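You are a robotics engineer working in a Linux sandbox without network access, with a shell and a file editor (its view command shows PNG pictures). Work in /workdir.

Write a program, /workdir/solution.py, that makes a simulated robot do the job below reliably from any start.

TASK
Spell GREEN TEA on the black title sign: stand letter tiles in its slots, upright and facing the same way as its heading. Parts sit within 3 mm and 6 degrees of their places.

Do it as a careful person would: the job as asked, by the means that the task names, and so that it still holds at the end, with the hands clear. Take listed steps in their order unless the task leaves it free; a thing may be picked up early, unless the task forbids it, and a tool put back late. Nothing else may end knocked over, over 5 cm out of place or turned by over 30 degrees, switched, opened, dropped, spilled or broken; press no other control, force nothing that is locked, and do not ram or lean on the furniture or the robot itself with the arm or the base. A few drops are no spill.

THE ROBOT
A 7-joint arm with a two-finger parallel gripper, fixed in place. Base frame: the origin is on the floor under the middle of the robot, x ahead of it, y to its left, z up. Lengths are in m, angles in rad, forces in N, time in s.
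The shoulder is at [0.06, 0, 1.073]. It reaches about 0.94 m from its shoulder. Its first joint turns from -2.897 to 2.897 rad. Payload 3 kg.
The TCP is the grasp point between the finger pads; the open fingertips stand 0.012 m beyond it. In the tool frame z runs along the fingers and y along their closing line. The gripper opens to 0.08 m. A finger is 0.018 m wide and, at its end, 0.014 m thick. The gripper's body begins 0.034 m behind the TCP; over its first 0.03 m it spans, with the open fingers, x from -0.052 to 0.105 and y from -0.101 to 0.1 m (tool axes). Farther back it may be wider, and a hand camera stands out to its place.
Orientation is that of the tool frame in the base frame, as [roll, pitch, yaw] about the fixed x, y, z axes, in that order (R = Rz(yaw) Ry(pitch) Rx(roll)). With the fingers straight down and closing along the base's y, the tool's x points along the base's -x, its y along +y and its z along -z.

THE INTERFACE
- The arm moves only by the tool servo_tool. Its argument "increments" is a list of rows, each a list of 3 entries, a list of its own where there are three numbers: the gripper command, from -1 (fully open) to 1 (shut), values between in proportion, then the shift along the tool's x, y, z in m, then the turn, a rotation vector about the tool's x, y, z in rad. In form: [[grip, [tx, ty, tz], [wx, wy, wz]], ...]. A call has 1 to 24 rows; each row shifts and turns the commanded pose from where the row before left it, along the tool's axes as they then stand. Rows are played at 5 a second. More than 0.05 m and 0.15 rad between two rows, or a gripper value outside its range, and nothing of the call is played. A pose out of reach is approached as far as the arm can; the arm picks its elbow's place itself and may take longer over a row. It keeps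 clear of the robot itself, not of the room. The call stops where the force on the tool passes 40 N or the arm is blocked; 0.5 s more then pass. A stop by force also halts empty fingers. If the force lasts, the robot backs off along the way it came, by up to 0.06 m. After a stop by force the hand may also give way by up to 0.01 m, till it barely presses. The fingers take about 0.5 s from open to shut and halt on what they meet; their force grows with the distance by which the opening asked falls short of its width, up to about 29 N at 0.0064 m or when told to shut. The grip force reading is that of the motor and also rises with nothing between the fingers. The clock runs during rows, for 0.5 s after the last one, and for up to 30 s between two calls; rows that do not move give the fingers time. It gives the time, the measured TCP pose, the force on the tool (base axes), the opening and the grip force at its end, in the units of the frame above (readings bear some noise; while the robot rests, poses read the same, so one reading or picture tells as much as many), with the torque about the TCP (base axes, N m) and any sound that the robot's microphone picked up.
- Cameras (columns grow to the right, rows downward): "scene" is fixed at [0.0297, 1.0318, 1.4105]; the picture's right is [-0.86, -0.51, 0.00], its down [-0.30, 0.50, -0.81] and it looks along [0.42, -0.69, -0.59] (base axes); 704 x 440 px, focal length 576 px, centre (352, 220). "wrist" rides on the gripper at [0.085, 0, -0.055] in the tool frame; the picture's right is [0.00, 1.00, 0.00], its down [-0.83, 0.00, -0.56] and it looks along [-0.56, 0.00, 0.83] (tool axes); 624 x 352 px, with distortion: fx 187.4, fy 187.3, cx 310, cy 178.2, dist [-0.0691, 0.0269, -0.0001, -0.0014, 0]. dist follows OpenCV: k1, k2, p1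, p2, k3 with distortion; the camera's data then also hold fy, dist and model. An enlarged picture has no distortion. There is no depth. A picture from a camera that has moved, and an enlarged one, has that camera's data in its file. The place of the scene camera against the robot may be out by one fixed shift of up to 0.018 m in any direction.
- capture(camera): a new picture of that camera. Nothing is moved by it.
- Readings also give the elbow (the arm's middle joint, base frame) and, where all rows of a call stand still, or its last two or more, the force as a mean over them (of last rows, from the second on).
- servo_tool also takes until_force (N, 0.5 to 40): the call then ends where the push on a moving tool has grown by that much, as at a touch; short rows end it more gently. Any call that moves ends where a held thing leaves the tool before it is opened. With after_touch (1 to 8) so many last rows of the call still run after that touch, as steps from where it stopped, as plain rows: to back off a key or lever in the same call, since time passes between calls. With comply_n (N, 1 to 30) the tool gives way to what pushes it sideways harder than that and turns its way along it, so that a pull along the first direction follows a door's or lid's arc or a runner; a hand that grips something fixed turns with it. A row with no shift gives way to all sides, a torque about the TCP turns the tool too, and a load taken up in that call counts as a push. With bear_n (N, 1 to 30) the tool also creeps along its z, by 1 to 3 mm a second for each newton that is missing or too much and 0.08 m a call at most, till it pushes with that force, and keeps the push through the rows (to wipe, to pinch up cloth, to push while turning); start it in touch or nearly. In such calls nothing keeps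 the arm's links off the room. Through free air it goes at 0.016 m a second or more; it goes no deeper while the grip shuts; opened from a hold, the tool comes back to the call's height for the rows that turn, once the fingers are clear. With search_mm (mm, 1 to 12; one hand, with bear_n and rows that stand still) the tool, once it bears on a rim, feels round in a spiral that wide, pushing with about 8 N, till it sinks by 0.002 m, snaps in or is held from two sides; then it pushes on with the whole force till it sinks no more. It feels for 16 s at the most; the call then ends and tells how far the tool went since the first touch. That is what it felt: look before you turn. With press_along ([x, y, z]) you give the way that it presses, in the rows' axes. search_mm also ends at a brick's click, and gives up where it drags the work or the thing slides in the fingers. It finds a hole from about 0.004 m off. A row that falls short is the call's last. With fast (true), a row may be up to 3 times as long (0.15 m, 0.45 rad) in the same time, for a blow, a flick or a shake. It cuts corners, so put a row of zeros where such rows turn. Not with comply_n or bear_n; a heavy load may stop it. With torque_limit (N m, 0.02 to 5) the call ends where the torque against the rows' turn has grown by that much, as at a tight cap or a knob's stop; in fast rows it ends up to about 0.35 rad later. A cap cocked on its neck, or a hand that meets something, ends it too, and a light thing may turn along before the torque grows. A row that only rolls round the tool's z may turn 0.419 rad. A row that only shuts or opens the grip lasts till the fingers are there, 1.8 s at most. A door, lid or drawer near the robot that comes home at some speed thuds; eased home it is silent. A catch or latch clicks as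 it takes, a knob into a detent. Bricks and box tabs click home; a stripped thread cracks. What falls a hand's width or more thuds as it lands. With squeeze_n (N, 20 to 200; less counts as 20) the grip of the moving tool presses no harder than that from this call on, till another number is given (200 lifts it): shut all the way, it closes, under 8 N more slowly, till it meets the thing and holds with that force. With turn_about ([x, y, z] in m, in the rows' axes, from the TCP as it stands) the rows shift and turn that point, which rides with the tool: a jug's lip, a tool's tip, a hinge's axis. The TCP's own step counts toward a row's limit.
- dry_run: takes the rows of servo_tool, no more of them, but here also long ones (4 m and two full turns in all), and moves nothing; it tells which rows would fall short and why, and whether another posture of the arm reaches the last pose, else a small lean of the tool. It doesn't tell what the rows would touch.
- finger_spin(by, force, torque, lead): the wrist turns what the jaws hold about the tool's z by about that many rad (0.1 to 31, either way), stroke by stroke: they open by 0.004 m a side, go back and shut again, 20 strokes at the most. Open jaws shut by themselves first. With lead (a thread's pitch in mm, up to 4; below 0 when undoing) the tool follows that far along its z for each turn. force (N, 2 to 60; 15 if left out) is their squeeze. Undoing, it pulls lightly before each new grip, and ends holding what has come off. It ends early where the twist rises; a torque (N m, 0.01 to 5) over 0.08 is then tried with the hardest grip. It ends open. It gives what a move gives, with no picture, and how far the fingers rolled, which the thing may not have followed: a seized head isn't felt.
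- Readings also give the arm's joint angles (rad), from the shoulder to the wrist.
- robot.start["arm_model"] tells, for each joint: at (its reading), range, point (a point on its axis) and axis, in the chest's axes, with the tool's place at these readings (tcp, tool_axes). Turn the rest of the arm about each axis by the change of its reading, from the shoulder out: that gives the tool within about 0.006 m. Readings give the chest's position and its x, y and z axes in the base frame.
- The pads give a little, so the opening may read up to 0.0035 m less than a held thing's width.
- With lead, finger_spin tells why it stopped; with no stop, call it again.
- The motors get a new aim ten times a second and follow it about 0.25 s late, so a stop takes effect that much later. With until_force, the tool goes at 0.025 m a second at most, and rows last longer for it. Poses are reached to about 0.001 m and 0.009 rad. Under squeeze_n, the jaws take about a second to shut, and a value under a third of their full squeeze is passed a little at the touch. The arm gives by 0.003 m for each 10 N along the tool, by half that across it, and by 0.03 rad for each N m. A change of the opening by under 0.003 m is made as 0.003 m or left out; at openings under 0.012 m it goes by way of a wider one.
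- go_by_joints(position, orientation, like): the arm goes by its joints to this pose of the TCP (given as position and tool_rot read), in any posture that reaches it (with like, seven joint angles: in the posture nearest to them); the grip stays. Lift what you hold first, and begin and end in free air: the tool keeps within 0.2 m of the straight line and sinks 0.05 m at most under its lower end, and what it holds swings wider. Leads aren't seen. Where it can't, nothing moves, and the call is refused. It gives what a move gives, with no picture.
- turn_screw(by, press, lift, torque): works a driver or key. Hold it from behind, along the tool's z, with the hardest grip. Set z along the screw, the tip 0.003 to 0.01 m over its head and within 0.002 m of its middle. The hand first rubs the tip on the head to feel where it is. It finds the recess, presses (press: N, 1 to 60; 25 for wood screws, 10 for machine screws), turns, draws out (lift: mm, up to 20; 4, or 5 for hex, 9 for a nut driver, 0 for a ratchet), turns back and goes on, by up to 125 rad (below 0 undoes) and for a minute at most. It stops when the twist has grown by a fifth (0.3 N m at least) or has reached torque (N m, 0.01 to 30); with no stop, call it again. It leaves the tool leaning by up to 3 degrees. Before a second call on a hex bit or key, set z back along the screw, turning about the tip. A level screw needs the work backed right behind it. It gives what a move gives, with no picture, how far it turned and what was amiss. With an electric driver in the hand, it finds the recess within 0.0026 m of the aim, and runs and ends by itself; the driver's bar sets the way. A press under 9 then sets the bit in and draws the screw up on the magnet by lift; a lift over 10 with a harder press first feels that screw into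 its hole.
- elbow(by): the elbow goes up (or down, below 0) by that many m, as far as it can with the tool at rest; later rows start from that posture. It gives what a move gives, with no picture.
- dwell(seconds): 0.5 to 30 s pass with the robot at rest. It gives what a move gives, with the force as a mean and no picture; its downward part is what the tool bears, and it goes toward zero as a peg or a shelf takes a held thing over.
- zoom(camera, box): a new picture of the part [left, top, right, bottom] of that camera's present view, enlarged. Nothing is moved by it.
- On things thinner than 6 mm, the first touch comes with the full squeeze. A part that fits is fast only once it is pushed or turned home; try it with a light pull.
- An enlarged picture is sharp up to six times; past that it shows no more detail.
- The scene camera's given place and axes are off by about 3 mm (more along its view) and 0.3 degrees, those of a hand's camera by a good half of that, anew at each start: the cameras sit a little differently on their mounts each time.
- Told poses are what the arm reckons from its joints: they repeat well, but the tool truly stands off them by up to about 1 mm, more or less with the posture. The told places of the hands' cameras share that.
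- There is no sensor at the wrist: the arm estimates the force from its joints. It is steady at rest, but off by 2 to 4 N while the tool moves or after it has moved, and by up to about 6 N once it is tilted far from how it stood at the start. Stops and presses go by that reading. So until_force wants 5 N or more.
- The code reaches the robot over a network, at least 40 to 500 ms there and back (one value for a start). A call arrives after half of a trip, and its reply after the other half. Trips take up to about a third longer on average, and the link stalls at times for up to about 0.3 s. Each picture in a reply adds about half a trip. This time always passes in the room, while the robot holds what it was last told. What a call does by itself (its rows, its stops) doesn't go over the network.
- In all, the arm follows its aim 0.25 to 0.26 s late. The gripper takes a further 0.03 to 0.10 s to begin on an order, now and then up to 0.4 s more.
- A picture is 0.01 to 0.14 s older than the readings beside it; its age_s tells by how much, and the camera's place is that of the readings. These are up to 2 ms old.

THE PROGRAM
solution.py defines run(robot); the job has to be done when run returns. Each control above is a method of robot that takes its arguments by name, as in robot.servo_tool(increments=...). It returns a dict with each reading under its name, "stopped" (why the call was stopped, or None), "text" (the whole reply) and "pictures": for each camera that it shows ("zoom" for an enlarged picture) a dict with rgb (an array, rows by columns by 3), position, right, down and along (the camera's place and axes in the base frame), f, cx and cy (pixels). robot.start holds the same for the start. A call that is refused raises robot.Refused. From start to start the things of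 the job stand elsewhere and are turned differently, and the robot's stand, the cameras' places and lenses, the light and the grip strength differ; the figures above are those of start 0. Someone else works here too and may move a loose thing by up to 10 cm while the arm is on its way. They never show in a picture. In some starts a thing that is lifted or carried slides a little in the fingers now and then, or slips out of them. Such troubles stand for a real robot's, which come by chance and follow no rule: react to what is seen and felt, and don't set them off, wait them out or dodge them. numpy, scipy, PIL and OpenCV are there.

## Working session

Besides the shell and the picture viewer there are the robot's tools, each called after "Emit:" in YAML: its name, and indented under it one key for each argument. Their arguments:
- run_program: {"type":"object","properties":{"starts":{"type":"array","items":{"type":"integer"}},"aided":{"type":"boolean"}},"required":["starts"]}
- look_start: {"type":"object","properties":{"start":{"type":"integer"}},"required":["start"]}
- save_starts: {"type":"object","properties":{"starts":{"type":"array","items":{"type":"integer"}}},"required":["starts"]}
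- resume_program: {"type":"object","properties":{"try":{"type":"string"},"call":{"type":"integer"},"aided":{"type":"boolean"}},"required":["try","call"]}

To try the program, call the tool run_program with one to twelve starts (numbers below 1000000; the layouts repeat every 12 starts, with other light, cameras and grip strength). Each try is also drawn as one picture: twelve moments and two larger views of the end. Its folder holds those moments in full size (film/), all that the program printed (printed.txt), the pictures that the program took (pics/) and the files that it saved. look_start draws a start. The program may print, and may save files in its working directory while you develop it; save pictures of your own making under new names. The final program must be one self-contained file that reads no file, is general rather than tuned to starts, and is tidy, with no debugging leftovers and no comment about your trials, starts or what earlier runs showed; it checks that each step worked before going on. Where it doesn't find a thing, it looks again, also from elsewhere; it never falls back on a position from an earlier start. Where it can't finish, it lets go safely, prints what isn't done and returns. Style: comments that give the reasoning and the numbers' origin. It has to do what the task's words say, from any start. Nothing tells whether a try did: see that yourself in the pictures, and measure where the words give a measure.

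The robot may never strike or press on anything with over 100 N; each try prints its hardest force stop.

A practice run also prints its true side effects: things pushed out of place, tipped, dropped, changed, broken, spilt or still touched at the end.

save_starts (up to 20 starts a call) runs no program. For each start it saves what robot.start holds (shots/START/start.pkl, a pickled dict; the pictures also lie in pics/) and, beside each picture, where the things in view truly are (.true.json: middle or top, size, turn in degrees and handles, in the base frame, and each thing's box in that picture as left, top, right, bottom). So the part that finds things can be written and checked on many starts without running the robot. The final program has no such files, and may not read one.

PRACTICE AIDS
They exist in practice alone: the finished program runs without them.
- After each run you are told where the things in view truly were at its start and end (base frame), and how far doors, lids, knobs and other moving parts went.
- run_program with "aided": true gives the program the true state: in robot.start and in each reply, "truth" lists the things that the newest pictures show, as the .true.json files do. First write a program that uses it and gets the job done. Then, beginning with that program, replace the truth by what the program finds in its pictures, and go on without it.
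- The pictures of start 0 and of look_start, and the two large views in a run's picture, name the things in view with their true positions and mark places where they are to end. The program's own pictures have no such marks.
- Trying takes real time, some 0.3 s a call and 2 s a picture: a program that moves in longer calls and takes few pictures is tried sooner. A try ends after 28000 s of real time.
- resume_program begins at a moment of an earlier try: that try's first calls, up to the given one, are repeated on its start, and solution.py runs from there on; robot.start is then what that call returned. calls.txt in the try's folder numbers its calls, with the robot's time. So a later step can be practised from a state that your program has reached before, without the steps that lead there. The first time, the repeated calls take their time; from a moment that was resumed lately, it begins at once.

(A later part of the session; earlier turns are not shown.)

View /workdir/dev/m.png

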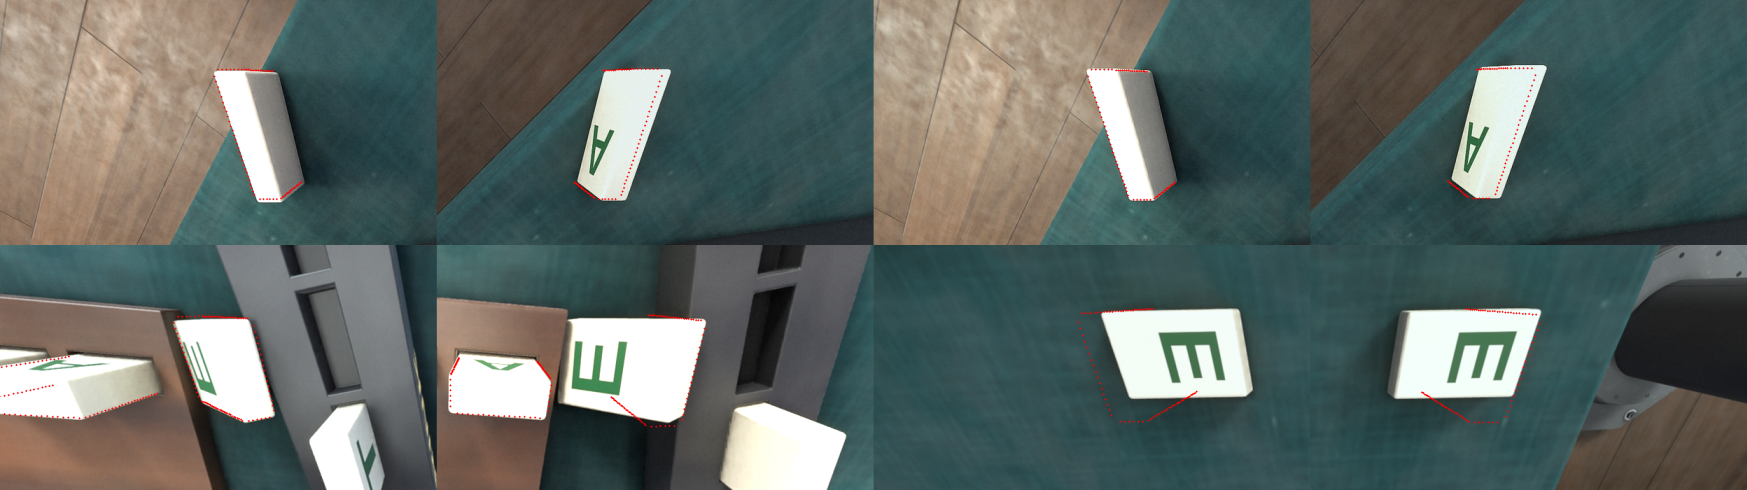

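```bash
cd /workdir && wc -l src/* && cat src/1_geometry.py
```

```text
  217 src/1_geometry.py
  455 src/2_vision.py
  228 src/3_arm.py
  324 src/4_scene.py
  446 src/5_job.py
 1670 total
"""Spell GREEN TEA with letter tiles in the slots of the title sign.

The wrist camera surveys the counter and finds the sign and the tiles by fitting
boxes to their outlines. Each tile is read, taken by its faces and measured in
the hand. Its slot is measured with the same camera from the same side, so the
error of the camera's mount drops out, as it must with 0.5 mm of play a side.
For slots beyond the arm's reach the sign is slid nearer, and back afterwards.

Lengths are in m, angles in rad, forces in N. Frames are 4 x 4 matrices. A tile
and the sign have x to the reader's right, y away from the reader and z up.
"""
import collections
import itertools
import string

import cv2
import numpy as np
from scipy import ndimage
from scipy.spatial.transform import Rotation

WORD = "GREENTEA"

# Measured sizes of the things.
COUNTER_Z = 0.800
TILE_HALF = np.array([0.018, 0.007, 0.029])
TILE_ROUNDING = 0.0015
RACK_FLOOR, RACK_TOP = 0.007, 0.016                # above the counter
SIGN_HALF = np.array([0.195, 0.031, 0.018])
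SLOT_HALF = np.array([0.0185, 0.00755])
SLOT_DEPTH = 0.014
# Five slots and three, 42 mm apart and 20 mm more between the words. Seen from
# the heading the five are on the left, so this pattern also tells the front.
SLOT_X = np.array([-0.157, -0.115, -0.073, -0.031, 0.011, 0.073, 0.115, 0.157])

UP = np.array([0.0, 0.0, 1.0])
SIGNS = np.array(list(itertools.product((-1, 1), repeat=3)))


# ---------------------------------------------------------------- geometry

def frame(position=(0, 0, 0), axes=np.eye(3)):
    result = np.eye(4)
    result[:3, :3], result[:3, 3] = axes, position
    return result


def shift(x=0.0, y=0.0, z=0.0):
    return frame((x, y, z))


def turn(x=0.0, y=0.0, z=0.0):
    return frame(axes=Rotation.from_rotvec((x, y, z)).as_matrix())


def inverse(f):
    return frame(-f[:3, :3].T @ f[:3, 3], f[:3, :3].T)


def apply(f, points):
    return np.asarray(points) @ f[:3, :3].T + f[:3, 3]


def rotation_vector(f):
    return Rotation.from_matrix(f[:3, :3]).as_rotvec()


def yaw_of(f):
    return np.arctan2(f[1, 0], f[0, 0])


def standing(x, y, z, yaw):
    return shift(x, y, z) @ turn(z=yaw)


def apart(a, b):
    """Distance and angle between two frames."""
    return np.linalg.norm(a[:3, 3] - b[:3, 3]), np.linalg.norm(rotation_vector(inverse(a) @ b))


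def unit(v):
    return v / np.maximum(np.linalg.norm(v, axis=-1, keepdims=True), 1e-12)


def lattice(*ranges):
    """All points of a grid; each range is (first, last, count)."""
    axes = np.meshgrid(*[np.linspace(*r) for r in ranges], indexing="ij")
    return np.stack(axes, -1).reshape(-1, len(ranges))


def crossing(half, start, ray):
    """How far along the rays a box about the origin is entered and left; a ray that misses it leaves first."""
    ray = np.where(np.abs(ray) < 1e-9, 1e-9, ray)
    a, b = (-half - start) / ray, (half - start) / ray
    return np.minimum(a, b).max(-1), np.maximum(a, b).min(-1)


class Box:
    """A cuboid with rounded edges, hidden below the height of its seat's rim."""

    def __init__(self, pose, half, rounding=0.0, rim=-np.inf):
        self.pose, self.half, self.rounding, self.rim = pose, half, rounding, rim

    @property
    def centre(self):
        return self.pose[:3, 3]

    def corners(self, margin=0.0):
        points = apply(self.pose, SIGNS * (self.half + margin))
        points[:, 2] = np.maximum(points[:, 2], self.rim)
        return points

    def edge_points(self):
        """Points along all twelve edges, 5 mm apart at most."""
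        ranges = [[(-h, h, int(h / 0.0025) + 2 if k == long else 2) for k, h in enumerate(self.half)]
                  for long in range(3)]
        return apply(self.pose, np.vstack([lattice(*r) for r in ranges]))

    def distance(self, points):
        """Distance of the points from the box, below zero inside it."""
        beyond = np.abs(apply(inverse(self.pose), points)) - self.half
        return np.linalg.norm(np.maximum(beyond, 0), axis=-1) + np.minimum(beyond.max(-1), 0)

    def hides(self, points, eye, margin=0.001):
        """Which of the points have the box between them and the eye."""
        back = inverse(self.pose)
        start = apply(back, eye)
        enter, leave = crossing(self.half + margin, start, apply(back, points) - start)
        return (enter < leave) & (enter < 1) & (leave > 0)

    def outline(self, eye, spacing):
        """Points of the silhouette seen from the eye, with outward and lengthwise directions."""
        inner, axes = self.half - self.rounding, self.pose[:3, :3]
        parts = []
        for k, si, sj in itertools.product(range(3), (-1, 1), (-1, 1)):
            first, second = si * axes[:, (k + 1) % 3], sj * axes[:, (k + 2) % 3]
            middle = self.centre + first * inner[(k + 1) % 3] + second * inner[(k + 2) % 3]
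            if (first @ (eye - middle) > 0) != (second @ (eye - middle) > 0):
                parts.append(edge_marks(middle, axes[:, k], inner[k], first + second, eye, spacing))
        points, outward, along = (np.concatenate(p) for p in zip(*parts))
        points = points + self.rounding * outward
        shown = points[:, 2] > self.rim + 0.002
        return points[shown], outward[shown], along[shown]


def edge_marks(middle, along, half_length, side, eye, spacing):
    """Points on an edge, clear of its ends, with the direction across it as the eye sees it."""
    reach = half_length - 0.001
    points = middle + np.linspace(-reach, reach, int(2 * reach / spacing) + 2)[:, None] * along
    across = unit(np.cross(along, eye - middle))
    across = across if across @ side > 0 else -across
    return points, np.tile(across, (len(points), 1)), np.tile(along, (len(points), 1))


class Tile(Box):
    def __init__(self, pose, rim=COUNTER_Z):
        super().__init__(pose, TILE_HALF, TILE_ROUNDING, rim)
        self.letter = None      # once it is read, the letter is on the -y face, top towards +z
        self.match = 0.0        # how well the letter matched its pattern
        self.score = 0.0        # how well the box matched the pictures
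        self.looks = 0          # how often it was looked at closely since it was last set down
        self.misses = 0         # how often such a look did not find it
        self.fresh = False      # whether its frame comes from such a look
        self.moves = 0          # how often it was set down
        self.drawn = False      # whether its rack has been drawn nearer

    @property
    def lean(self):
        """Its angle from upright. Till it is read, either end may be its top."""
        return np.arccos(np.clip(self.pose[2, 2] if self.letter else abs(self.pose[2, 2]), -1, 1))

    @property
    def racked(self):
        return self.rim == COUNTER_Z + RACK_TOP

    @property
    def down(self):
        """The tile's own direction, along one of its axes, that points down most."""
        k = np.abs(self.pose[2, :3]).argmax()
        return -np.sign(self.pose[2, k]) * np.eye(3)[k]

    def settle(self):
        """Sets a tile that lies about level onto what is under it: the camera tells its height less well."""
        down, height = self.pose[:3, :3] @ self.down, np.abs(self.down) @ TILE_HALF
        if down[2] < -np.cos(0.12) and not self.down[2]:
            for level in COUNTER_Z + np.array([0.0, RACK_TOP, 2 * SIGN_HALF[2]]):
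                if abs(self.centre[2] - height - level) < 0.007:
                    levelled = turn(*np.cross(down, -UP)) @ frame(axes=self.pose[:3, :3])
                    self.pose = shift(*self.centre[:2], level + height) @ levelled

    def succeed(self, old):
        """Takes over what was known of this tile. A box looks the same after a half turn about any axis."""
        turns = [np.eye(4)] + [turn(*np.pi * axis) for axis in np.eye(3)]
        self.pose = min((self.pose @ t for t in turns), key=lambda pose: apart(pose, old.pose)[1])
        self.letter, self.match, self.looks, self.misses = old.letter, old.match, old.looks, old.misses
        self.moves, self.drawn = old.moves, old.drawn


class Sign(Box):
    def __init__(self, pose):
        super().__init__(pose, SIGN_HALF)

    @property
    def top(self):
        return self.centre[2] + SIGN_HALF[2]

    def seat(self, slot):
        """The frame of a tile that stands on the floor of this slot."""
        return self.pose @ shift(SLOT_X[slot], 0, SIGN_HALF[2] - SLOT_DEPTH + TILE_HALF[2])

    def slot_rims(self, slots, eye, spacing):
        """Points on the slots' rims, with the direction into the slot and along the rim."""
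        axes, parts = self.pose[:3, :3], []
        for slot, k, side in itertools.product(slots, (0, 1), (-1, 1)):
            middle = apply(self.pose, (SLOT_X[slot], 0, SIGN_HALF[2])) + side * SLOT_HALF[k] * axes[:, k]
            parts.append(edge_marks(middle, axes[:, 1 - k], SLOT_HALF[1 - k] - 0.001,
                                    -side * axes[:, k], eye, spacing))
        return tuple(np.concatenate(p) for p in zip(*parts))
```

```bash
cd /workdir && cat src/2_vision.py
```

```text
# ---------------------------------------------------------------- pictures

# The counter's teal relative to its green channel. Scaling every picture to it
# removes exposure and colour cast; the sign is then neutral at about 0.85.
COUNTER_COLOUR = np.array([0.63, 1.0, 1.02], np.float32)
# On that scale the weakest channel is over 2.3 on a tile's top, unless the picture clips below that, and over
# 1.0 on a face in the shade. Wood can be as bright as such a face, but its green is under 0.8 of its red
# or its blue under 0.7 of its green.
BRIGHT, PALE = 1.9, 1.0


def paleness(rgb):
    """The weakest channel, dimmed where the colour is that of wood."""
    r, g, b = cv2.split(cv2.GaussianBlur(rgb, (0, 0), 0.8))
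    return rgb.min(2) * np.clip(np.minimum(g / r - 0.74, b / g - 0.68) / 0.13, 0.4, 1)


def camera_frame(data):
    axes = np.column_stack([data["right"], data["down"], data["along"]])
    return frame(data["position"], Rotation.from_matrix(axes).as_matrix())


class Picture:
    """A picture without distortion, with its camera and its pixel classes."""

    def __init__(self, data):
        camera = camera_frame(data)
        self.camera, self.eye, self.f = camera, camera[:3, 3], data["f"]
        # The given centre counts from the picture's corner, arrays from the first pixel's middle.
        lens = np.array([[self.f, 0, data["cx"] - 0.5], [0, self.f, data["cy"] - 0.5], [0, 0, 1]])
        self.matrix = lens @ inverse(camera)[:3]
        rgb = data["rgb"].astype(np.float32) + 2
        r, g, b = cv2.split(cv2.GaussianBlur(rgb, (0, 0), 1.2))
        self.counter = (r < 0.79 * g) & (b > 0.85 * g) & (b < 1.22 * g) & (g > 25) & (g < 190)
        # Where too little of the counter shows, its usual green level of 90 stands in.
        gain = COUNTER_COLOUR / (np.median(rgb[self.counter], axis=0) if self.counter.mean() > 0.03 else
                                 90 * COUNTER_COLOUR)
        rgb *= gain
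        self.rgb, pale = rgb, paleness(rgb)
        self.whiteness = np.log(pale + 0.3)
        self.log_brightness = np.log(rgb.mean(2))
        self.redness = np.log(rgb[..., 0] / rgb[..., 1])
        r, g, b = cv2.split(cv2.GaussianBlur(rgb, (0, 0), 0.8))
        pale = cv2.GaussianBlur(pale, (0, 0), 0.8)
        self.grey = (np.abs(np.log(r / b)) < 0.17) & (pale < 1.45)
        self.bright, white = pale > min(BRIGHT, 215 * gain.min()), (pale > PALE) & ~self.counter
        ink = (g > 1.2 * r) & (g > 1.15 * b)
        self.tile = ndimage.binary_fill_holes(white | ink & ndimage.binary_dilation(white, iterations=3))
        self.open = np.ones(white.shape, bool)     # False where the hand is in the way

    def project(self, points):
        p = np.asarray(points) @ self.matrix[:, :3].T + self.matrix[:, 3]
        return p[..., :2] / np.maximum(p[..., 2:], 1e-3)

    def pixel_size(self, point):
        return (point - self.eye) @ self.camera[:3, 2] / self.f

    def sample(self, image, points):
        """The image's values where the points lie, zero outside it."""
        uv = self.project(points)
        return ndimage.map_coordinates(image, [uv[..., 1], uv[..., 0]], np.float32, order=1)

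    def shows(self, points):
        return self.sample(self.open, points) > 0.99

    def silhouette(self, points):
        mask = np.zeros(self.open.shape, np.uint8)
        if ((points - self.eye) @ self.camera[:3, 2]).min() > 0.005:
            hull = cv2.convexHull(np.round(16 * self.project(points)).astype(np.int32))
            cv2.fillConvexPoly(mask, hull, 1, shift=4)
        return mask > 0

    def plan(self, image, grid, z):
        """The image laid onto the grid at height z."""
        cells = np.array([[grid.step, 0, grid.low[0]], [0, grid.step, grid.low[1]], [0, 0, z], [0, 0, 1]])
        warp = self.matrix @ cells
        laid = cv2.warpPerspective(image.astype(np.float32), warp, grid.shape[::-1],
                                   flags=cv2.INTER_LINEAR | cv2.WARP_INVERSE_MAP)
        rows, columns = np.ogrid[:grid.shape[0], :grid.shape[1]]
        return laid * (warp[2, 0] * columns + warp[2, 1] * rows + warp[2, 2] > 0)


class Grid:
    """Square cells over the counter; arrays on it are indexed [y, x]."""

    def __init__(self, low, high, step):
        self.low, self.step = np.asarray(low, float), step
        self.shape = tuple(int(n) + 1 for n in (np.asarray(high) - self.low)[::-1] / step)

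    def points(self):
        rows, columns = np.indices(self.shape)
        return self.low + self.step * np.stack([columns, rows], -1)

    def lookup(self, values, points):
        cells = np.round((np.asarray(points)[..., :2] - self.low) / self.step).astype(int)
        return values[np.clip(cells[..., 1], 0, self.shape[0] - 1),
                      np.clip(cells[..., 0], 0, self.shape[1] - 1)]


def agreement(pictures, kind, grid, heights):
    """For each cell, the share of the sight lines through these heights that end on that kind of pixel."""
    hits, sights = np.zeros(grid.shape, np.float32), np.zeros(grid.shape, np.float32)
    for picture, z in itertools.product(pictures, heights):
        hits += picture.plan(getattr(picture, kind) & picture.open, grid, z)
        sights += picture.plan(picture.open, grid, z)
    return hits / np.maximum(sights, len(heights))


def rectangles(share, grid, half, ring, yaw_step, least):
    """Rectangles that are full inside and empty in a ring around, best first, as (x, y, yaw)."""
    n = int(np.hypot(*(half[:2] + ring)) / grid.step) + 1
    y, x = np.mgrid[-n:n + 1, -n:n + 1] * grid.step
    best, best_yaw = np.zeros(grid.shape, np.float32), np.zeros(grid.shape)
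    for yaw in np.arange(0, np.pi, yaw_step):
        beyond = np.maximum(np.abs(x * np.cos(yaw) + y * np.sin(yaw)) - half[0],
                            np.abs(y * np.cos(yaw) - x * np.sin(yaw)) - half[1])
        inside, around = beyond < -grid.step / 2, (beyond > grid.step / 2) & (beyond < ring)
        score = cv2.filter2D(share, -1, (inside / inside.sum() - 0.7 * around / around.sum()).astype(np.float32))
        best_yaw[score > best] = yaw
        best = np.maximum(best, score)
    peaks = (best > least) & (best == ndimage.maximum_filter(best, int(2 * half[1] / grid.step) + 1))
    order = np.argsort(-best[peaks])
    return np.column_stack([grid.points()[peaks], best_yaw[peaks]])[order]


# ---------------------------------------------------------------- fitting outlines

def find_steps(picture, image, marks, search, least):
    """How far outward of each mark the image falls most steeply; NaN where it falls by under least."""
    points, outward, along = marks
    pixel = picture.pixel_size(points)[:, None]
    count = int(max(2 * search / np.median(pixel), 4)) + 4
    offsets = 0.5 * pixel * np.arange(-count, count + 1)
    lines = points[:, None] + offsets[..., None] * outward[:, None]
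    profile = np.mean([picture.sample(image, lines + (k * pixel * along)[:, None]) for k in (-1.5, 0, 1.5)], 0)
    fall = -ndimage.gaussian_filter1d(profile, 1.6, axis=1, order=1)
    index = fall[:, 3:-3].argmax(1) + 3
    rows = np.arange(len(points))
    before, peak, after = (fall[rows, index + k] for k in (-1, 0, 1))
    # A blurred step is spread over some seven of these half-pixel samples.
    found = (7 * peak > least) & (peak >= before) & (peak >= after)
    found &= picture.shows(lines[:, 0]) & picture.shows(lines[:, -1])
    fraction = 0.5 * (after - before) / np.maximum(2 * peak - before - after, 1e-9)
    return np.where(found, offsets[rows, index] + 0.5 * pixel[:, 0] * fraction, np.nan)


def fit(box, pictures, edges, spread, searches, slack=0.0):
    """Moves the box till its edges lie on the pictures' edges; gives the share of marks that do.

    edges(picture) gives (image, marks, least step, weight) for the box as it stands.
    spread is how far it may plausibly shift and turn along its own axes, and slack
    how far the pictures may disagree. A seventh unknown, the swell in pixels, takes
    up that bright things look a little wider than they are.
    """
    start, swell, share = box.pose, 0.0, 0.0
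    stiffness = 1 / np.append(spread, 0.7) ** 2
    for search in searches:
        rows, misses, pixels, weights = [], [], [], []
        for picture in pictures:
            for image, marks, least, weight in edges(picture):
                marks = [m[picture.shows(marks[0])] for m in marks]
                if len(marks[0]):
                    pixel = picture.pixel_size(marks[0])
                    point, outward = apply(inverse(box.pose), marks[0]), marks[1] @ box.pose[:3, :3]
                    rows.append(np.column_stack([outward, np.cross(point, outward), pixel]))
                    misses.append(find_steps(picture, image, marks, search, least) - swell * pixel)
                    pixels.append(pixel)
                    weights.append(np.full(len(pixel), weight))
        if not rows:
            return 0.0
        rows, misses, pixels, weights = map(np.concatenate, (rows, misses, pixels, weights))
        found = np.isfinite(misses)
        if found.sum() < 12:
            return 0.0
        rows, misses, noise, weights = rows[found], misses[found], pixels[found] + slack, weights[found]
        drift = inverse(start) @ box.pose
        so_far = np.concatenate([drift[:3, 3], rotation_vector(drift), [swell]])
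        step = np.zeros(7)
        for width in (0.5 * search, 0.25 * search, 0.1 * search, 0.0):
            w = weights / (noise ** 2 * (1 + ((misses - rows @ step) / (width + 0.7 * noise)) ** 2) ** 2)
            step = np.linalg.solve((rows.T * w) @ rows + np.diag(stiffness),
                                   (rows.T * w) @ misses - stiffness * so_far)
        box.pose = box.pose @ shift(*step[:3]) @ turn(*step[3:6])
        swell += step[6]
        share = (np.abs(misses - rows @ step) < 1.2 * noise + 0.0002).sum() / len(found)
    return share


def unhidden(marks, eye, boxes, margin=0.001):
    keep = np.ones(len(marks[0]), bool)
    for box in boxes:
        keep &= ~box.hides(marks[0], eye, margin)
    return [m[keep] for m in marks]


def fit_tile(tile, pictures, others, spread, searches, slack=0.0):
    def edges(picture):
        marks = tile.outline(picture.eye, max(0.0015, 3 * picture.pixel_size(tile.centre)))
        marks = unhidden(marks, picture.eye, others)
        # White on white gives no edge, so marks with another tile behind them are left out too.
        keep = np.ones(len(marks[0]), bool)
        for other in others:
            if isinstance(other, Tile):
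                keep &= ~other.hides(2 * marks[0] - picture.eye, picture.eye)
        return [(picture.whiteness, [m[keep] for m in marks], 0.2, 1.0)]
    return fit(tile, pictures, edges, spread, searches, slack)


def fit_sign(sign, pictures, empty, others, spread, searches, slack=0.0):
    """The outline, grey against teal, finds the sign; the sharper rims of its empty slots settle it."""
    def edges(picture):
        spacing = max(0.002, 3 * picture.pixel_size(sign.centre))
        outline = unhidden(sign.outline(picture.eye, 2 * spacing), picture.eye, others, 0.002)
        result = [(picture.redness, outline, 0.15, 0.3)]
        if len(empty):
            rims = unhidden(sign.slot_rims(empty, picture.eye, spacing), picture.eye, others, 0.002)
            result.append((picture.log_brightness, rims, 0.12, 1.0))
        return result
    return fit(sign, pictures, edges, spread, searches, slack)


def whiteness_of(tile, pictures, others=()):
    """The share of the tile's body that shows white, in the median picture; None if it is out of view."""
    points = apply(tile.pose, lattice((-0.7, 0.7, 4), (-0.4, 0.4, 2), (-0.8, 0.8, 6)) * TILE_HALF)
    points = points[points[:, 2] > tile.rim + 0.003]
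    shares = []
    for picture in pictures:
        seen = unhidden([points[picture.shows(points)]], picture.eye, others, 0.0)[0]
        if len(seen) > len(points) / 3:
            shares.append(picture.sample(picture.tile, seen).mean())
    return np.median(shares) if shares else None


# ---------------------------------------------------------------- finding the sign and the tiles

# Pictures from different sides disagree by this much through the camera mount's error.
MOUNT_SLACK = 0.0007
LEVEL = 0.002       # how far a thing that stands on the counter may seem to tilt


def slot_contrast(sign, pictures, x):
    """How unlike the sign's plain top the middle line looks at x, in the picture where it does least."""
    middle = apply(sign.pose, lattice((x - 0.006, x + 0.006, 5), (-0.004, 0.004, 3), (0.018, 0.018, 1)))
    beside = apply(sign.pose, lattice((-0.15, 0.15, 15), (-0.022, 0.022, 2), (0.018, 0.018, 1)))
    contrasts = []
    for picture in pictures:
        if picture.shows(middle).all() and picture.shows(beside).sum() > 8:
            plain = np.median(picture.sample(picture.log_brightness, beside[picture.shows(beside)]))
            contrasts.append(np.abs(picture.sample(picture.log_brightness, middle) - plain).mean())
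    return min(contrasts, default=np.nan)


def find_sign(pictures, low, high, empty, before=None):
    """The sign, or None. One that was seen before keeps its front: it was only moved a little."""
    grid = Grid(low, high, 0.004)
    share = agreement(pictures, "grey", grid, [COUNTER_Z + 2 * SIGN_HALF[2]])
    spread = [0.02, 0.02, 0.003, LEVEL, LEVEL, 0.1]
    for x, y, yaw in rectangles(share, grid, SIGN_HALF, 0.025, np.radians(3), 0.25)[:4]:
        sign = Sign(standing(x, y, COUNTER_Z + SIGN_HALF[2], yaw))
        if fit_sign(sign, pictures, [], [], spread, (0.015, 0.008, 0.004), MOUNT_SLACK) < 0.35:
            continue
        if before is None:
            # The space between the words lies at x = 0.04; at x = -0.04 there is a slot.
            evidence = slot_contrast(sign, pictures, -0.04) - slot_contrast(sign, pictures, 0.04)
        else:
            evidence = sign.pose[:3, 0] @ before.pose[:3, 0]
        if abs(evidence) > 0.12:
            sign.pose = sign.pose @ turn(z=0.0 if evidence > 0 else np.pi)
            fit_sign(sign, pictures, empty, [], spread, (0.003, 0.002), MOUNT_SLACK)
            return sign
    return None


def stands_on_counter(tile, pictures):
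    """Whether the counter shows right before a face of the tile; a rack reaches out 0.02 m there."""
    for picture, side in itertools.product(pictures, (-1, 1)):
        before = apply(tile.pose, lattice((-0.012, 0.012, 5), (0.012 * side, 0.012 * side, 1), (0, 0, 1)))
        before[:, 2] = COUNTER_Z
        if picture.sample(picture.counter & picture.open, before).mean() > 0.75:
            return True
    return False


def find_standing_tiles(pictures, low, high, known, neighbours):
    """Tiles that stand on the counter or in a rack, other than the known boxes.

    Every sight line through a standing tile ends on a pale pixel, and through its top on a bright one.
    Cells for which that holds in all pictures make up its footprint.
    """
    grid, guesses = Grid(low, high, 0.002), []
    for z in COUNTER_Z + TILE_HALF[2] + np.array([0.0, RACK_FLOOR]):
        share = (agreement(pictures, "bright", grid, [z + TILE_HALF[2] - 0.001])
                 * agreement(pictures, "tile", grid, [z - 0.008, z + 0.008])) ** 2
        guesses += [Tile(standing(x, y, z, yaw), COUNTER_Z + RACK_TOP)
                    for x, y, yaw in rectangles(share, grid, TILE_HALF, 0.008, np.radians(7.5), 0.3)[:30]]
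    tiles = []
    for tile in confirm(guesses, pictures, known, neighbours, [0.005, 0.005, 0.004, LEVEL, LEVEL, 0.15], 0.45):
        # The camera's mount makes heights read wrong by 3 mm from close by, and by twice that from afar.
        foot = tile.centre[2] - TILE_HALF[2] - COUNTER_Z
        if foot < 0.0025 or stands_on_counter(tile, pictures):
            tile.rim = COUNTER_Z
        if -0.007 < foot < RACK_TOP + 0.005:
            tiles.append(tile)
    return tiles


def unexplained(picture, known):
    """The pixels that are open to view and do not show one of the known tiles."""
    mask = picture.open.copy()
    for tile in known:
        if isinstance(tile, Tile):
            mask &= ~picture.silhouette(tile.corners(0.002))
    return mask


def stray_spots(pictures, low, high, known):
    """Middles of places, a fair part of a tile in size, that look pale from all sides and are no known tile."""
    grid, heights = Grid(low, high, 0.004), COUNTER_Z + np.arange(0.004, 0.09, 0.006)
    strays = [picture.tile & unexplained(picture, known) for picture in pictures]
    solid = np.array([(agreement(pictures, "tile", grid, [z]) > 0.7)
                      & (sum(picture.plan(stray, grid, z) for picture, stray in zip(pictures, strays)) > 1.5)
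                      for z in heights])
    parts, count = ndimage.label(ndimage.binary_opening(solid, np.ones((1, 2, 2))))
    cells = [np.argwhere(parts == k) for k in range(1, count + 1)]
    # A whole tile fills 300 of these cells.
    return [np.append(grid.low + grid.step * c.mean(0)[:0:-1], heights[c[:, 0]].mean()) for c in cells if len(c) > 40]


def find_fallen_tiles(pictures, spots, known):
    """Tiles about these spots, however they lie or lean."""
    guesses = [guess for spot in spots for guess in likely_poses(pictures, spot, known)]
    # A box that may turn freely matches a white cap or label by up to 0.7; a real tile reaches 0.9.
    tiles = confirm([Tile(pose) for pose in guesses], pictures, known, [], [0.005] * 3 + [0.15] * 3, 0.75)
    for tile in tiles:
        tile.settle()
    # It must rest on something, and the sign is the highest thing to fall onto.
    return [tile for tile in tiles if tile.corners()[:, 2].min() < COUNTER_Z + 2 * SIGN_HALF[2] + 0.008]


def likely_poses(pictures, spot, known):
    """Frames for a tile about this spot whose silhouettes cover most stray pale pixels and fewest others."""
    views = []
    for picture in sorted(pictures, key=lambda p: np.linalg.norm(p.eye - spot)):
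        points = spot + lattice((-0.045, 0.045, 23), (-0.045, 0.045, 23)) @ picture.camera[:3, :2].T
        telling = picture.sample(unexplained(picture, known), points) > 0.5
        for box in known:
            telling &= ~box.hides(points, picture.eye)
        if picture.shows(spot[None])[0] and len(views) < 5:
            views.append((picture.eye, points[telling], 2 * picture.sample(picture.tile, points[telling]) - 1))
    # All ways to lie, 0.35 rad apart; then ever closer variations of the best, drawn the same each time.
    turns = Rotation.from_euler("yxz", lattice((0, 2.8, 9), (0, np.pi / 2, 5), (0, 5.9, 18)))
    middles, chance = np.tile(spot, (len(turns), 1)), np.random.default_rng(0)
    for width in (1.0, 0.7, 0.5, 0.3, 0.0):
        axes, scores = turns.as_matrix(), np.zeros(len(turns))
        middles[:, 2] = np.maximum(middles[:, 2], COUNTER_Z - 0.002 + np.abs(axes[:, 2]) @ TILE_HALF)
        for eye, points, values in views:
            enter, leave = crossing(TILE_HALF, (eye - middles)[:, None] @ axes, (points - eye) @ axes)
            scores += (enter < leave) @ values
        best = np.tile(np.argsort(-scores)[:12], 30)
        noise = width * chance.normal(size=(len(best), 6)) * (np.arange(len(best)) >= 12)[:, None]
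        middles, turns = middles[best] + 0.005 * noise[:, :3], turns[best] * Rotation.from_rotvec(0.2 * noise[:, 3:])
    return [frame(middles[k], turns[k].as_matrix()) for k in range(3)]


def find_tiles(pictures, low, high, known, neighbours, wanted):
    """The tiles between these corners. Where no standing one matches well, any position is tried, if wanted there."""
    tiles = find_standing_tiles(pictures, low, high, known, neighbours)
    certain = known + neighbours + [tile for tile in tiles if tile.score > 0.8]
    spots = [spot for spot in stray_spots(pictures, low, high, certain) if wanted(spot)]
    for tile in find_fallen_tiles(pictures, spots, certain):
        rivals = [other for other in tiles if apart(other.pose, tile.pose)[0] < 0.02]
        if all(tile.lean > 0.15 and tile.score > rival.score for rival in rivals):
            tiles = [other for other in tiles if other not in rivals] + [tile]
    return tiles


def confirm(guesses, pictures, known, neighbours, spread, least):
    """Fits the guessed tiles and keeps those that match the pictures and are not inside a better one."""
    for tile in guesses:
        others = known + [t for t in guesses + neighbours if 0.025 < np.linalg.norm(t.centre - tile.centre) < 0.15]
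        share = fit_tile(tile, pictures, others, spread, (0.005, 0.003, 0.002), MOUNT_SLACK)
        tile.score = share * (whiteness_of(tile, pictures, known) or 0.0) ** 2
    tiles = []
    for tile in sorted(guesses, key=lambda guess: -guess.score):
        core = apply(tile.pose, lattice((-0.6, 0.6, 3), (0, 0, 1), (-0.7, 0.7, 3)) * TILE_HALF)
        # A tile may reach into the sign, through a slot, but not into another tile.
        if tile.score > least and all(box.distance(core if isinstance(box, Tile) else tile.centre).min() > 0.002
                                      for box in known + tiles):
            tiles.append(tile)
    return tiles


# ---------------------------------------------------------------- reading letters

# The face without its rounded border, as a reader sees it, in cells of 0.5 mm.
FACE = lattice((0.026, -0.026, 105), (-0.0155, 0.0155, 63)).reshape(105, 63, 2)


def pattern_of(ink):
    """The ink stretched to fill a square, so that the letter's size and place do not count."""
    rows, columns = np.nonzero(ink > 0.5)
    cut = ink[rows.min():rows.max() + 1, columns.min():columns.max() + 1].astype(np.float32)
    square = cv2.GaussianBlur(cv2.resize(cut, (24, 24), interpolation=cv2.INTER_AREA), (0, 0), 1.0)
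    return unit((square - square.mean()).ravel())


# OpenCV's stroke font, drawn this bold, correlates with the tiles' letters by about 0.9.
PATTERNS = {letter: pattern_of(cv2.putText(np.zeros((170, 170), np.uint8), letter, (30, 130),
                                           cv2.FONT_HERSHEY_SIMPLEX, 4, 1, 15))
            for letter in string.ascii_uppercase}


def ink_on(tile, side, picture, others):
    """How much of the light each cell of a face takes away; None if the face is not in plain view."""
    points = apply(tile.pose, np.dstack([-side * FACE[..., 1], np.full(FACE.shape[:2], side * TILE_HALF[1]),
                                         FACE[..., 0]]))
    if side * tile.pose[:3, 1] @ unit(picture.eye - tile.centre) < 0.25:
        return None
    seen = picture.shows(points) & (points[..., 2] > tile.rim + 0.002)
    for box in others:
        seen &= ~box.hides(points, picture.eye)
    if seen[:76].mean() < 0.85 and seen[-76:].mean() < 0.85 or seen[30:-30].mean() < 0.85:
        return None
    red = np.where(seen, picture.sample(picture.rgb[..., 0], points), 0)
    # Closing wipes out the strokes, 5 mm wide, and leaves the bare face with its shading.
    return seen * (1 - red / np.maximum(ndimage.grey_closing(red, (21, 21)), 1e-3))


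def read(tile, pictures, others):
    """Notes on the tile what its faces show, and turns its frame so that the letter reads upright."""
    best = (0.0, None, None)
    for picture, side in itertools.product(pictures, (-1, 1)):
        ink = ink_on(tile, side, picture, others)
        if ink is None:
            continue
        strength = np.percentile(ink, 96)
        if strength < 0.15:     # strokes take away 0.3 even in a blurred picture
            if side < 0:
                tile.letter, tile.match = None, 0.0
            continue
        ink = np.minimum(ink / strength, 1)
        parts = ndimage.label(ink > 0.5)[0]
        strokes = parts == np.bincount(parts[parts > 0]).argmax()
        ink *= ndimage.binary_dilation(strokes, iterations=3)
        rows = np.nonzero(strokes)[0]
        # The letters sit 6 mm above the middle, which tells which end is up.
        inverted = rows.min() + rows.max() > len(ink)
        pattern = pattern_of(ink[::-1, ::-1] if inverted else ink)
        letter = max(PATTERNS, key=lambda name: PATTERNS[name] @ pattern)
        if np.ptp(rows) > 30 and PATTERNS[letter] @ pattern > best[0]:
            best = (PATTERNS[letter] @ pattern, letter, turn(z=np.pi * (side > 0)) @ turn(y=np.pi * inverted))
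    if best[0] > 0.72:
        tile.match, tile.letter, tile.pose = best[0], best[1], tile.pose @ best[2]
```

```bash
cd /workdir && cat src/3_arm.py
```

```text
# ---------------------------------------------------------------- the arm

SHOULDER = np.array([0.06, 0.0, 1.073])
# From the arm model: the lengths from joint to joint, how far the forearm's axis points
# below that line, and how far the wrist's middle lies behind the TCP and beside the tool's axis.
UPPER_ARM, FOREARM, FOREARM_DIP = 0.3265, 0.3925, 0.212
WRIST_BEHIND, WRIST_BESIDE = 0.207, 0.088
# The last joint's range; it reads zero where the tool's x points at the robot.
ROLL_LOW, ROLL_HIGH = -3.648, 2.077
FULL_OPENING = 0.08
FINGERTIP = 0.012       # beyond the TCP


class Surprise(Exception):
    """A step did not go as planned, so what is known of the counter may be out of date."""


def azimuth(point):
    return np.arctan2(point[1] - SHOULDER[1], point[0] - SHOULDER[0])


def radius(point):
    return np.linalg.norm((point - SHOULDER)[:2])


def hanging(position, heading, tilt=(0, 0, 0)):
    """A tool that points down with its x along the heading, then tilted by a rotation vector."""
    return frame(position) @ turn(*tilt) @ turn(z=heading) @ turn(x=np.pi)


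def outward_tilt(bearing, angle):
    """The tilt that swings the fingers away from the robot."""
    return angle * np.array([np.sin(bearing), -np.cos(bearing), 0])


def nearest_turn(angle, to):
    return (angle - to + np.pi) % (2 * np.pi) + to - np.pi


def wrist_of(tool):
    """The wrist's middle with the elbow up, and its three joints' angles: swing, bend and roll."""
    axis = tool[:3, 2]
    behind = tool[:3, 3] - WRIST_BEHIND * axis - SHOULDER
    forearm = unit(behind * (1, 1, 0))
    for _ in range(4):
        middle = behind - WRIST_BESIDE * unit(forearm - (forearm @ axis) * axis)
        length, ahead = np.linalg.norm(middle), unit(middle * (1, 1, 0))
        cosine = np.clip((length ** 2 + FOREARM ** 2 - UPPER_ARM ** 2) / (2 * length * FOREARM), -1, 1)
        pitch = np.arcsin(middle[2] / length) - np.arccos(cosine) - FOREARM_DIP
        forearm = np.cos(pitch) * ahead + np.sin(pitch) * UP
    swing = np.arctan2(axis @ (ahead[1], -ahead[0], 0), axis @ (np.sin(pitch) * ahead - np.cos(pitch) * UP))
    x, y, z = forearm @ tool[:3, :3]
    roll = nearest_turn(np.arctan2(y, -x), (ROLL_LOW + ROLL_HIGH) / 2)
    return SHOULDER + middle, swing, np.arctan2(np.hypot(x, y), z), roll


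def tilt_and_roll(tool):
    """The tool's tilt from hanging, and what the last joint reads once that tilt is taken out."""
    axis = np.cross(-UP, tool[:3, 2])
    tilt = unit(axis) * np.arctan2(np.linalg.norm(axis), -tool[2, 2])
    roll = azimuth(tool[:3, 3]) + np.pi - yaw_of(turn(*-tilt) @ tool)
    return tilt, nearest_turn(roll, wrist_of(tool)[3])


def spare_reach(tool):
    x, y, z = apply(inverse(tool), SHOULDER)
    return UPPER_ARM + FOREARM - np.hypot(z + WRIST_BEHIND, np.hypot(x, y) - WRIST_BESIDE)


def spare_roll(tool):
    """How far the last joint is from its stops, or the wrist from flipping over, as it does when nearly straight."""
    _, swing, bend, roll = wrist_of(tool)
    return min(roll - ROLL_LOW, ROLL_HIGH - roll, 2 * (bend - 0.4), 2.0 - abs(swing))


def reachable(tool):
    """Swinging the elbow aside adds a little to the last joint's range, but not at full stretch."""
    reach = spare_reach(tool)
    return reach > 0.003 and spare_roll(tool) > (-0.1 if reach > 0.04 else 0.1)


def within_reach(tool):
    """The pose, drawn towards the robot if it is near the end of the arm's reach."""
    inward = frame(0.005 * unit((SHOULDER - tool[:3, 3]) * (1, 1, 0)))
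    while spare_reach(tool) < 0.008 and radius(tool[:3, 3]) > 0.3:
        tool = inward @ tool
    return tool


def path(start, goal, step, angle):
    """Poses on the straight way to the goal. The tool turns the way round that the last joint allows."""
    ends = []
    for tool in (start, goal):
        tilt, roll = tilt_and_roll(tool)
        ends.append(np.concatenate([tool[:3, 3], [azimuth(tool[:3, 3]) + np.pi - roll], tilt]))
    way = ends[1] - ends[0]
    count = int(max(np.linalg.norm(way[:3]) / step, (abs(way[3]) + np.linalg.norm(way[4:])) / angle)) + 1
    return [hanging(v[:3], v[3], v[4:]) for v in np.linspace(ends[0], ends[1], count + 1)[1:]]


def spanning(tool, low, high):
    low, high = np.array(low), np.array(high)
    return Box(tool @ frame((low + high) / 2), np.abs(high - low) / 2)


def fingers(tool, opening):
    """Each finger's tip as the data give it, and its thicker shank as the wrist camera shows it."""
    boxes = []
    for side in (-1, 1):
        pad = side * opening / 2
        boxes.append(spanning(tool, (-0.009, pad, -0.007), (0.009, pad + side * 0.014, FINGERTIP)))
        boxes.append(spanning(tool, (-0.011, pad, -0.034), (0.011, pad + side * 0.026, -0.007)))
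    return boxes


def hand_body(tool):
    """The gripper's housing, the camera's mount across it, and the wrist's two parts, with 2 mm to spare.

    The outer sizes are given; the scene camera shows how little of that span is filled.
    """
    return [spanning(tool, (-0.027, -0.103, -0.15), (0.027, 0.103, -0.032)),
            spanning(tool, (-0.054, -0.018, -0.1), (0.107, 0.018, -0.042)),
            spanning(tool, (-0.052, -0.052, -0.29), (0.052, 0.052, -0.09)),
            Box(frame(wrist_of(tool)[0]), np.full(3, 0.065))]


class Arm:
    """Moves the tool between poses and takes pictures with the camera on it."""

    def __init__(self, robot):
        self.robot, self.command = robot, -1.0
        self.held = None            # the frame, in the tool's, of the tile that it holds
        self.note(robot.start)
        self.aim = self.pose        # rows count from the commanded pose, not from the measured one
        data = robot.start["pictures"]["wrist"]
        self.mount = inverse(self.pose) @ camera_frame(data)
        self.lens = np.array([[data["f"], 0, data["cx"]], [0, data["fy"], data["cy"]], [0, 0, 1]])
        self.distortion, self.size = np.array(data["dist"], float), np.array(data["rgb"].shape[1::-1])

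    def note(self, reply):
        self.pose = frame(reply["position"], Rotation.from_euler("xyz", reply["tool_rot"]).as_matrix())
        self.opening, self.joints = reply["grip_width"], reply["joint angles"]
        return reply

    def rows(self, goals, step, angle):
        poses = [self.aim]
        for goal in goals:
            poses += path(poses[-1], goal, step, angle)
        steps = [inverse(a) @ b for a, b in zip(poses, poses[1:])]
        return [[self.command, s[:3, 3].tolist(), rotation_vector(s).tolist()] for s in steps]

    def still(self):
        return [[self.command, [0, 0, 0], [0, 0, 0]]]

    def can_reach(self, *goals):
        rows = self.rows(goals, 0.3, 0.7)
        return len(rows) > 24 or "short" not in self.robot.dry_run(increments=rows)["text"]

    def attempt(self, *goals, step=0.04, angle=0.13, touch=None):
        """Goes through the goals and tells whether it got to the last; with touch, that force ends the move."""
        rows = self.rows(goals, step, angle) + self.still()
        guard = {"until_force": touch} if touch else {}
        for first in range(0, len(rows), 24):
            stopped = self.note(self.robot.servo_tool(increments=rows[first:first + 24], **guard))["stopped"]
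            if stopped:
                break
        # Friction in the joints leaves the tool up to 1.5 mm and 0.01 rad off its aim.
        distance, turned = apart(self.pose, goals[-1])
        arrived = not stopped and distance < 0.008 and turned < 0.05
        self.aim = goals[-1] if arrived and distance < 0.002 and turned < 0.015 else self.pose
        self.check_hold()
        return arrived

    def check_hold(self):
        if self.held is not None and self.opening < TILE_HALF[1]:
            self.held = None
            raise Surprise("the tile slipped out of the fingers")

    def feel_down(self, force):
        """Bears straight down with this force, feeling round in a small spiral for a way in."""
        down = -self.aim[2, :3]
        self.note(self.robot.servo_tool(increments=3 * self.still(), bear_n=force, search_mm=3,
                                        press_along=down.tolist()))
        self.aim = self.pose
        self.check_hold()

    def move(self, *goals, **how):
        if not self.attempt(*goals, **how):
            raise Surprise("the arm was stopped on its way")

    def raise_elbow(self):
        """The arm lets its elbow stray sideways a little with every turn; the third joint shows by how much."""
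        if abs(self.joints[2]) > 0.4:
            self.note(self.robot.elbow(by=0.2))

    def grip(self, opening):
        self.command = float(np.clip(1 - 2 * opening / FULL_OPENING, -1, 1))
        self.note(self.robot.servo_tool(increments=self.still()))

    def pixels(self, tool, points):
        """Where the points lie in the camera's whole picture when the tool stands so."""
        seen = apply(inverse(tool @ self.mount), points)
        seen[:, 2] = np.maximum(seen[:, 2], 0.45 * np.hypot(seen[:, 0], seen[:, 1]) + 1e-6)
        return cv2.projectPoints(seen, np.zeros(3), np.zeros(3), self.lens, self.distortion)[0][:, 0]

    def sees(self, tool, points):
        """Whether the points lie in the picture, above the fingers, which begin at row 225."""
        pixels = self.pixels(tool, points)
        return (pixels > (20, 3)).all() and (pixels < (self.size[0] - 20, 222)).all()

    def picture(self, box):
        """An enlarged picture of that box of pixels, with the hand and what it holds masked."""
        box = np.clip(np.reshape(box, (2, 2)), 0, self.size).astype(int).ravel().tolist()
        picture = Picture(self.robot.zoom(camera="wrist", box=box)["pictures"]["zoom"])
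        tool = self.tool_in(picture)
        masked = fingers(tool, self.opening) + [spanning(tool, (-0.033, -0.101, -0.05), (0.033, 0.101, -0.034))]
        for part in masked + ([] if self.held is None else [Tile(tool @ self.held)]):
            picture.open &= ~picture.silhouette(part.corners(0.003))
        return picture

    def picture_of(self, points):
        pixels = self.pixels(self.pose, points)
        return self.picture([pixels.min(0), pixels.max(0)])

    def tool_in(self, picture):
        return picture.camera @ inverse(self.mount)
```

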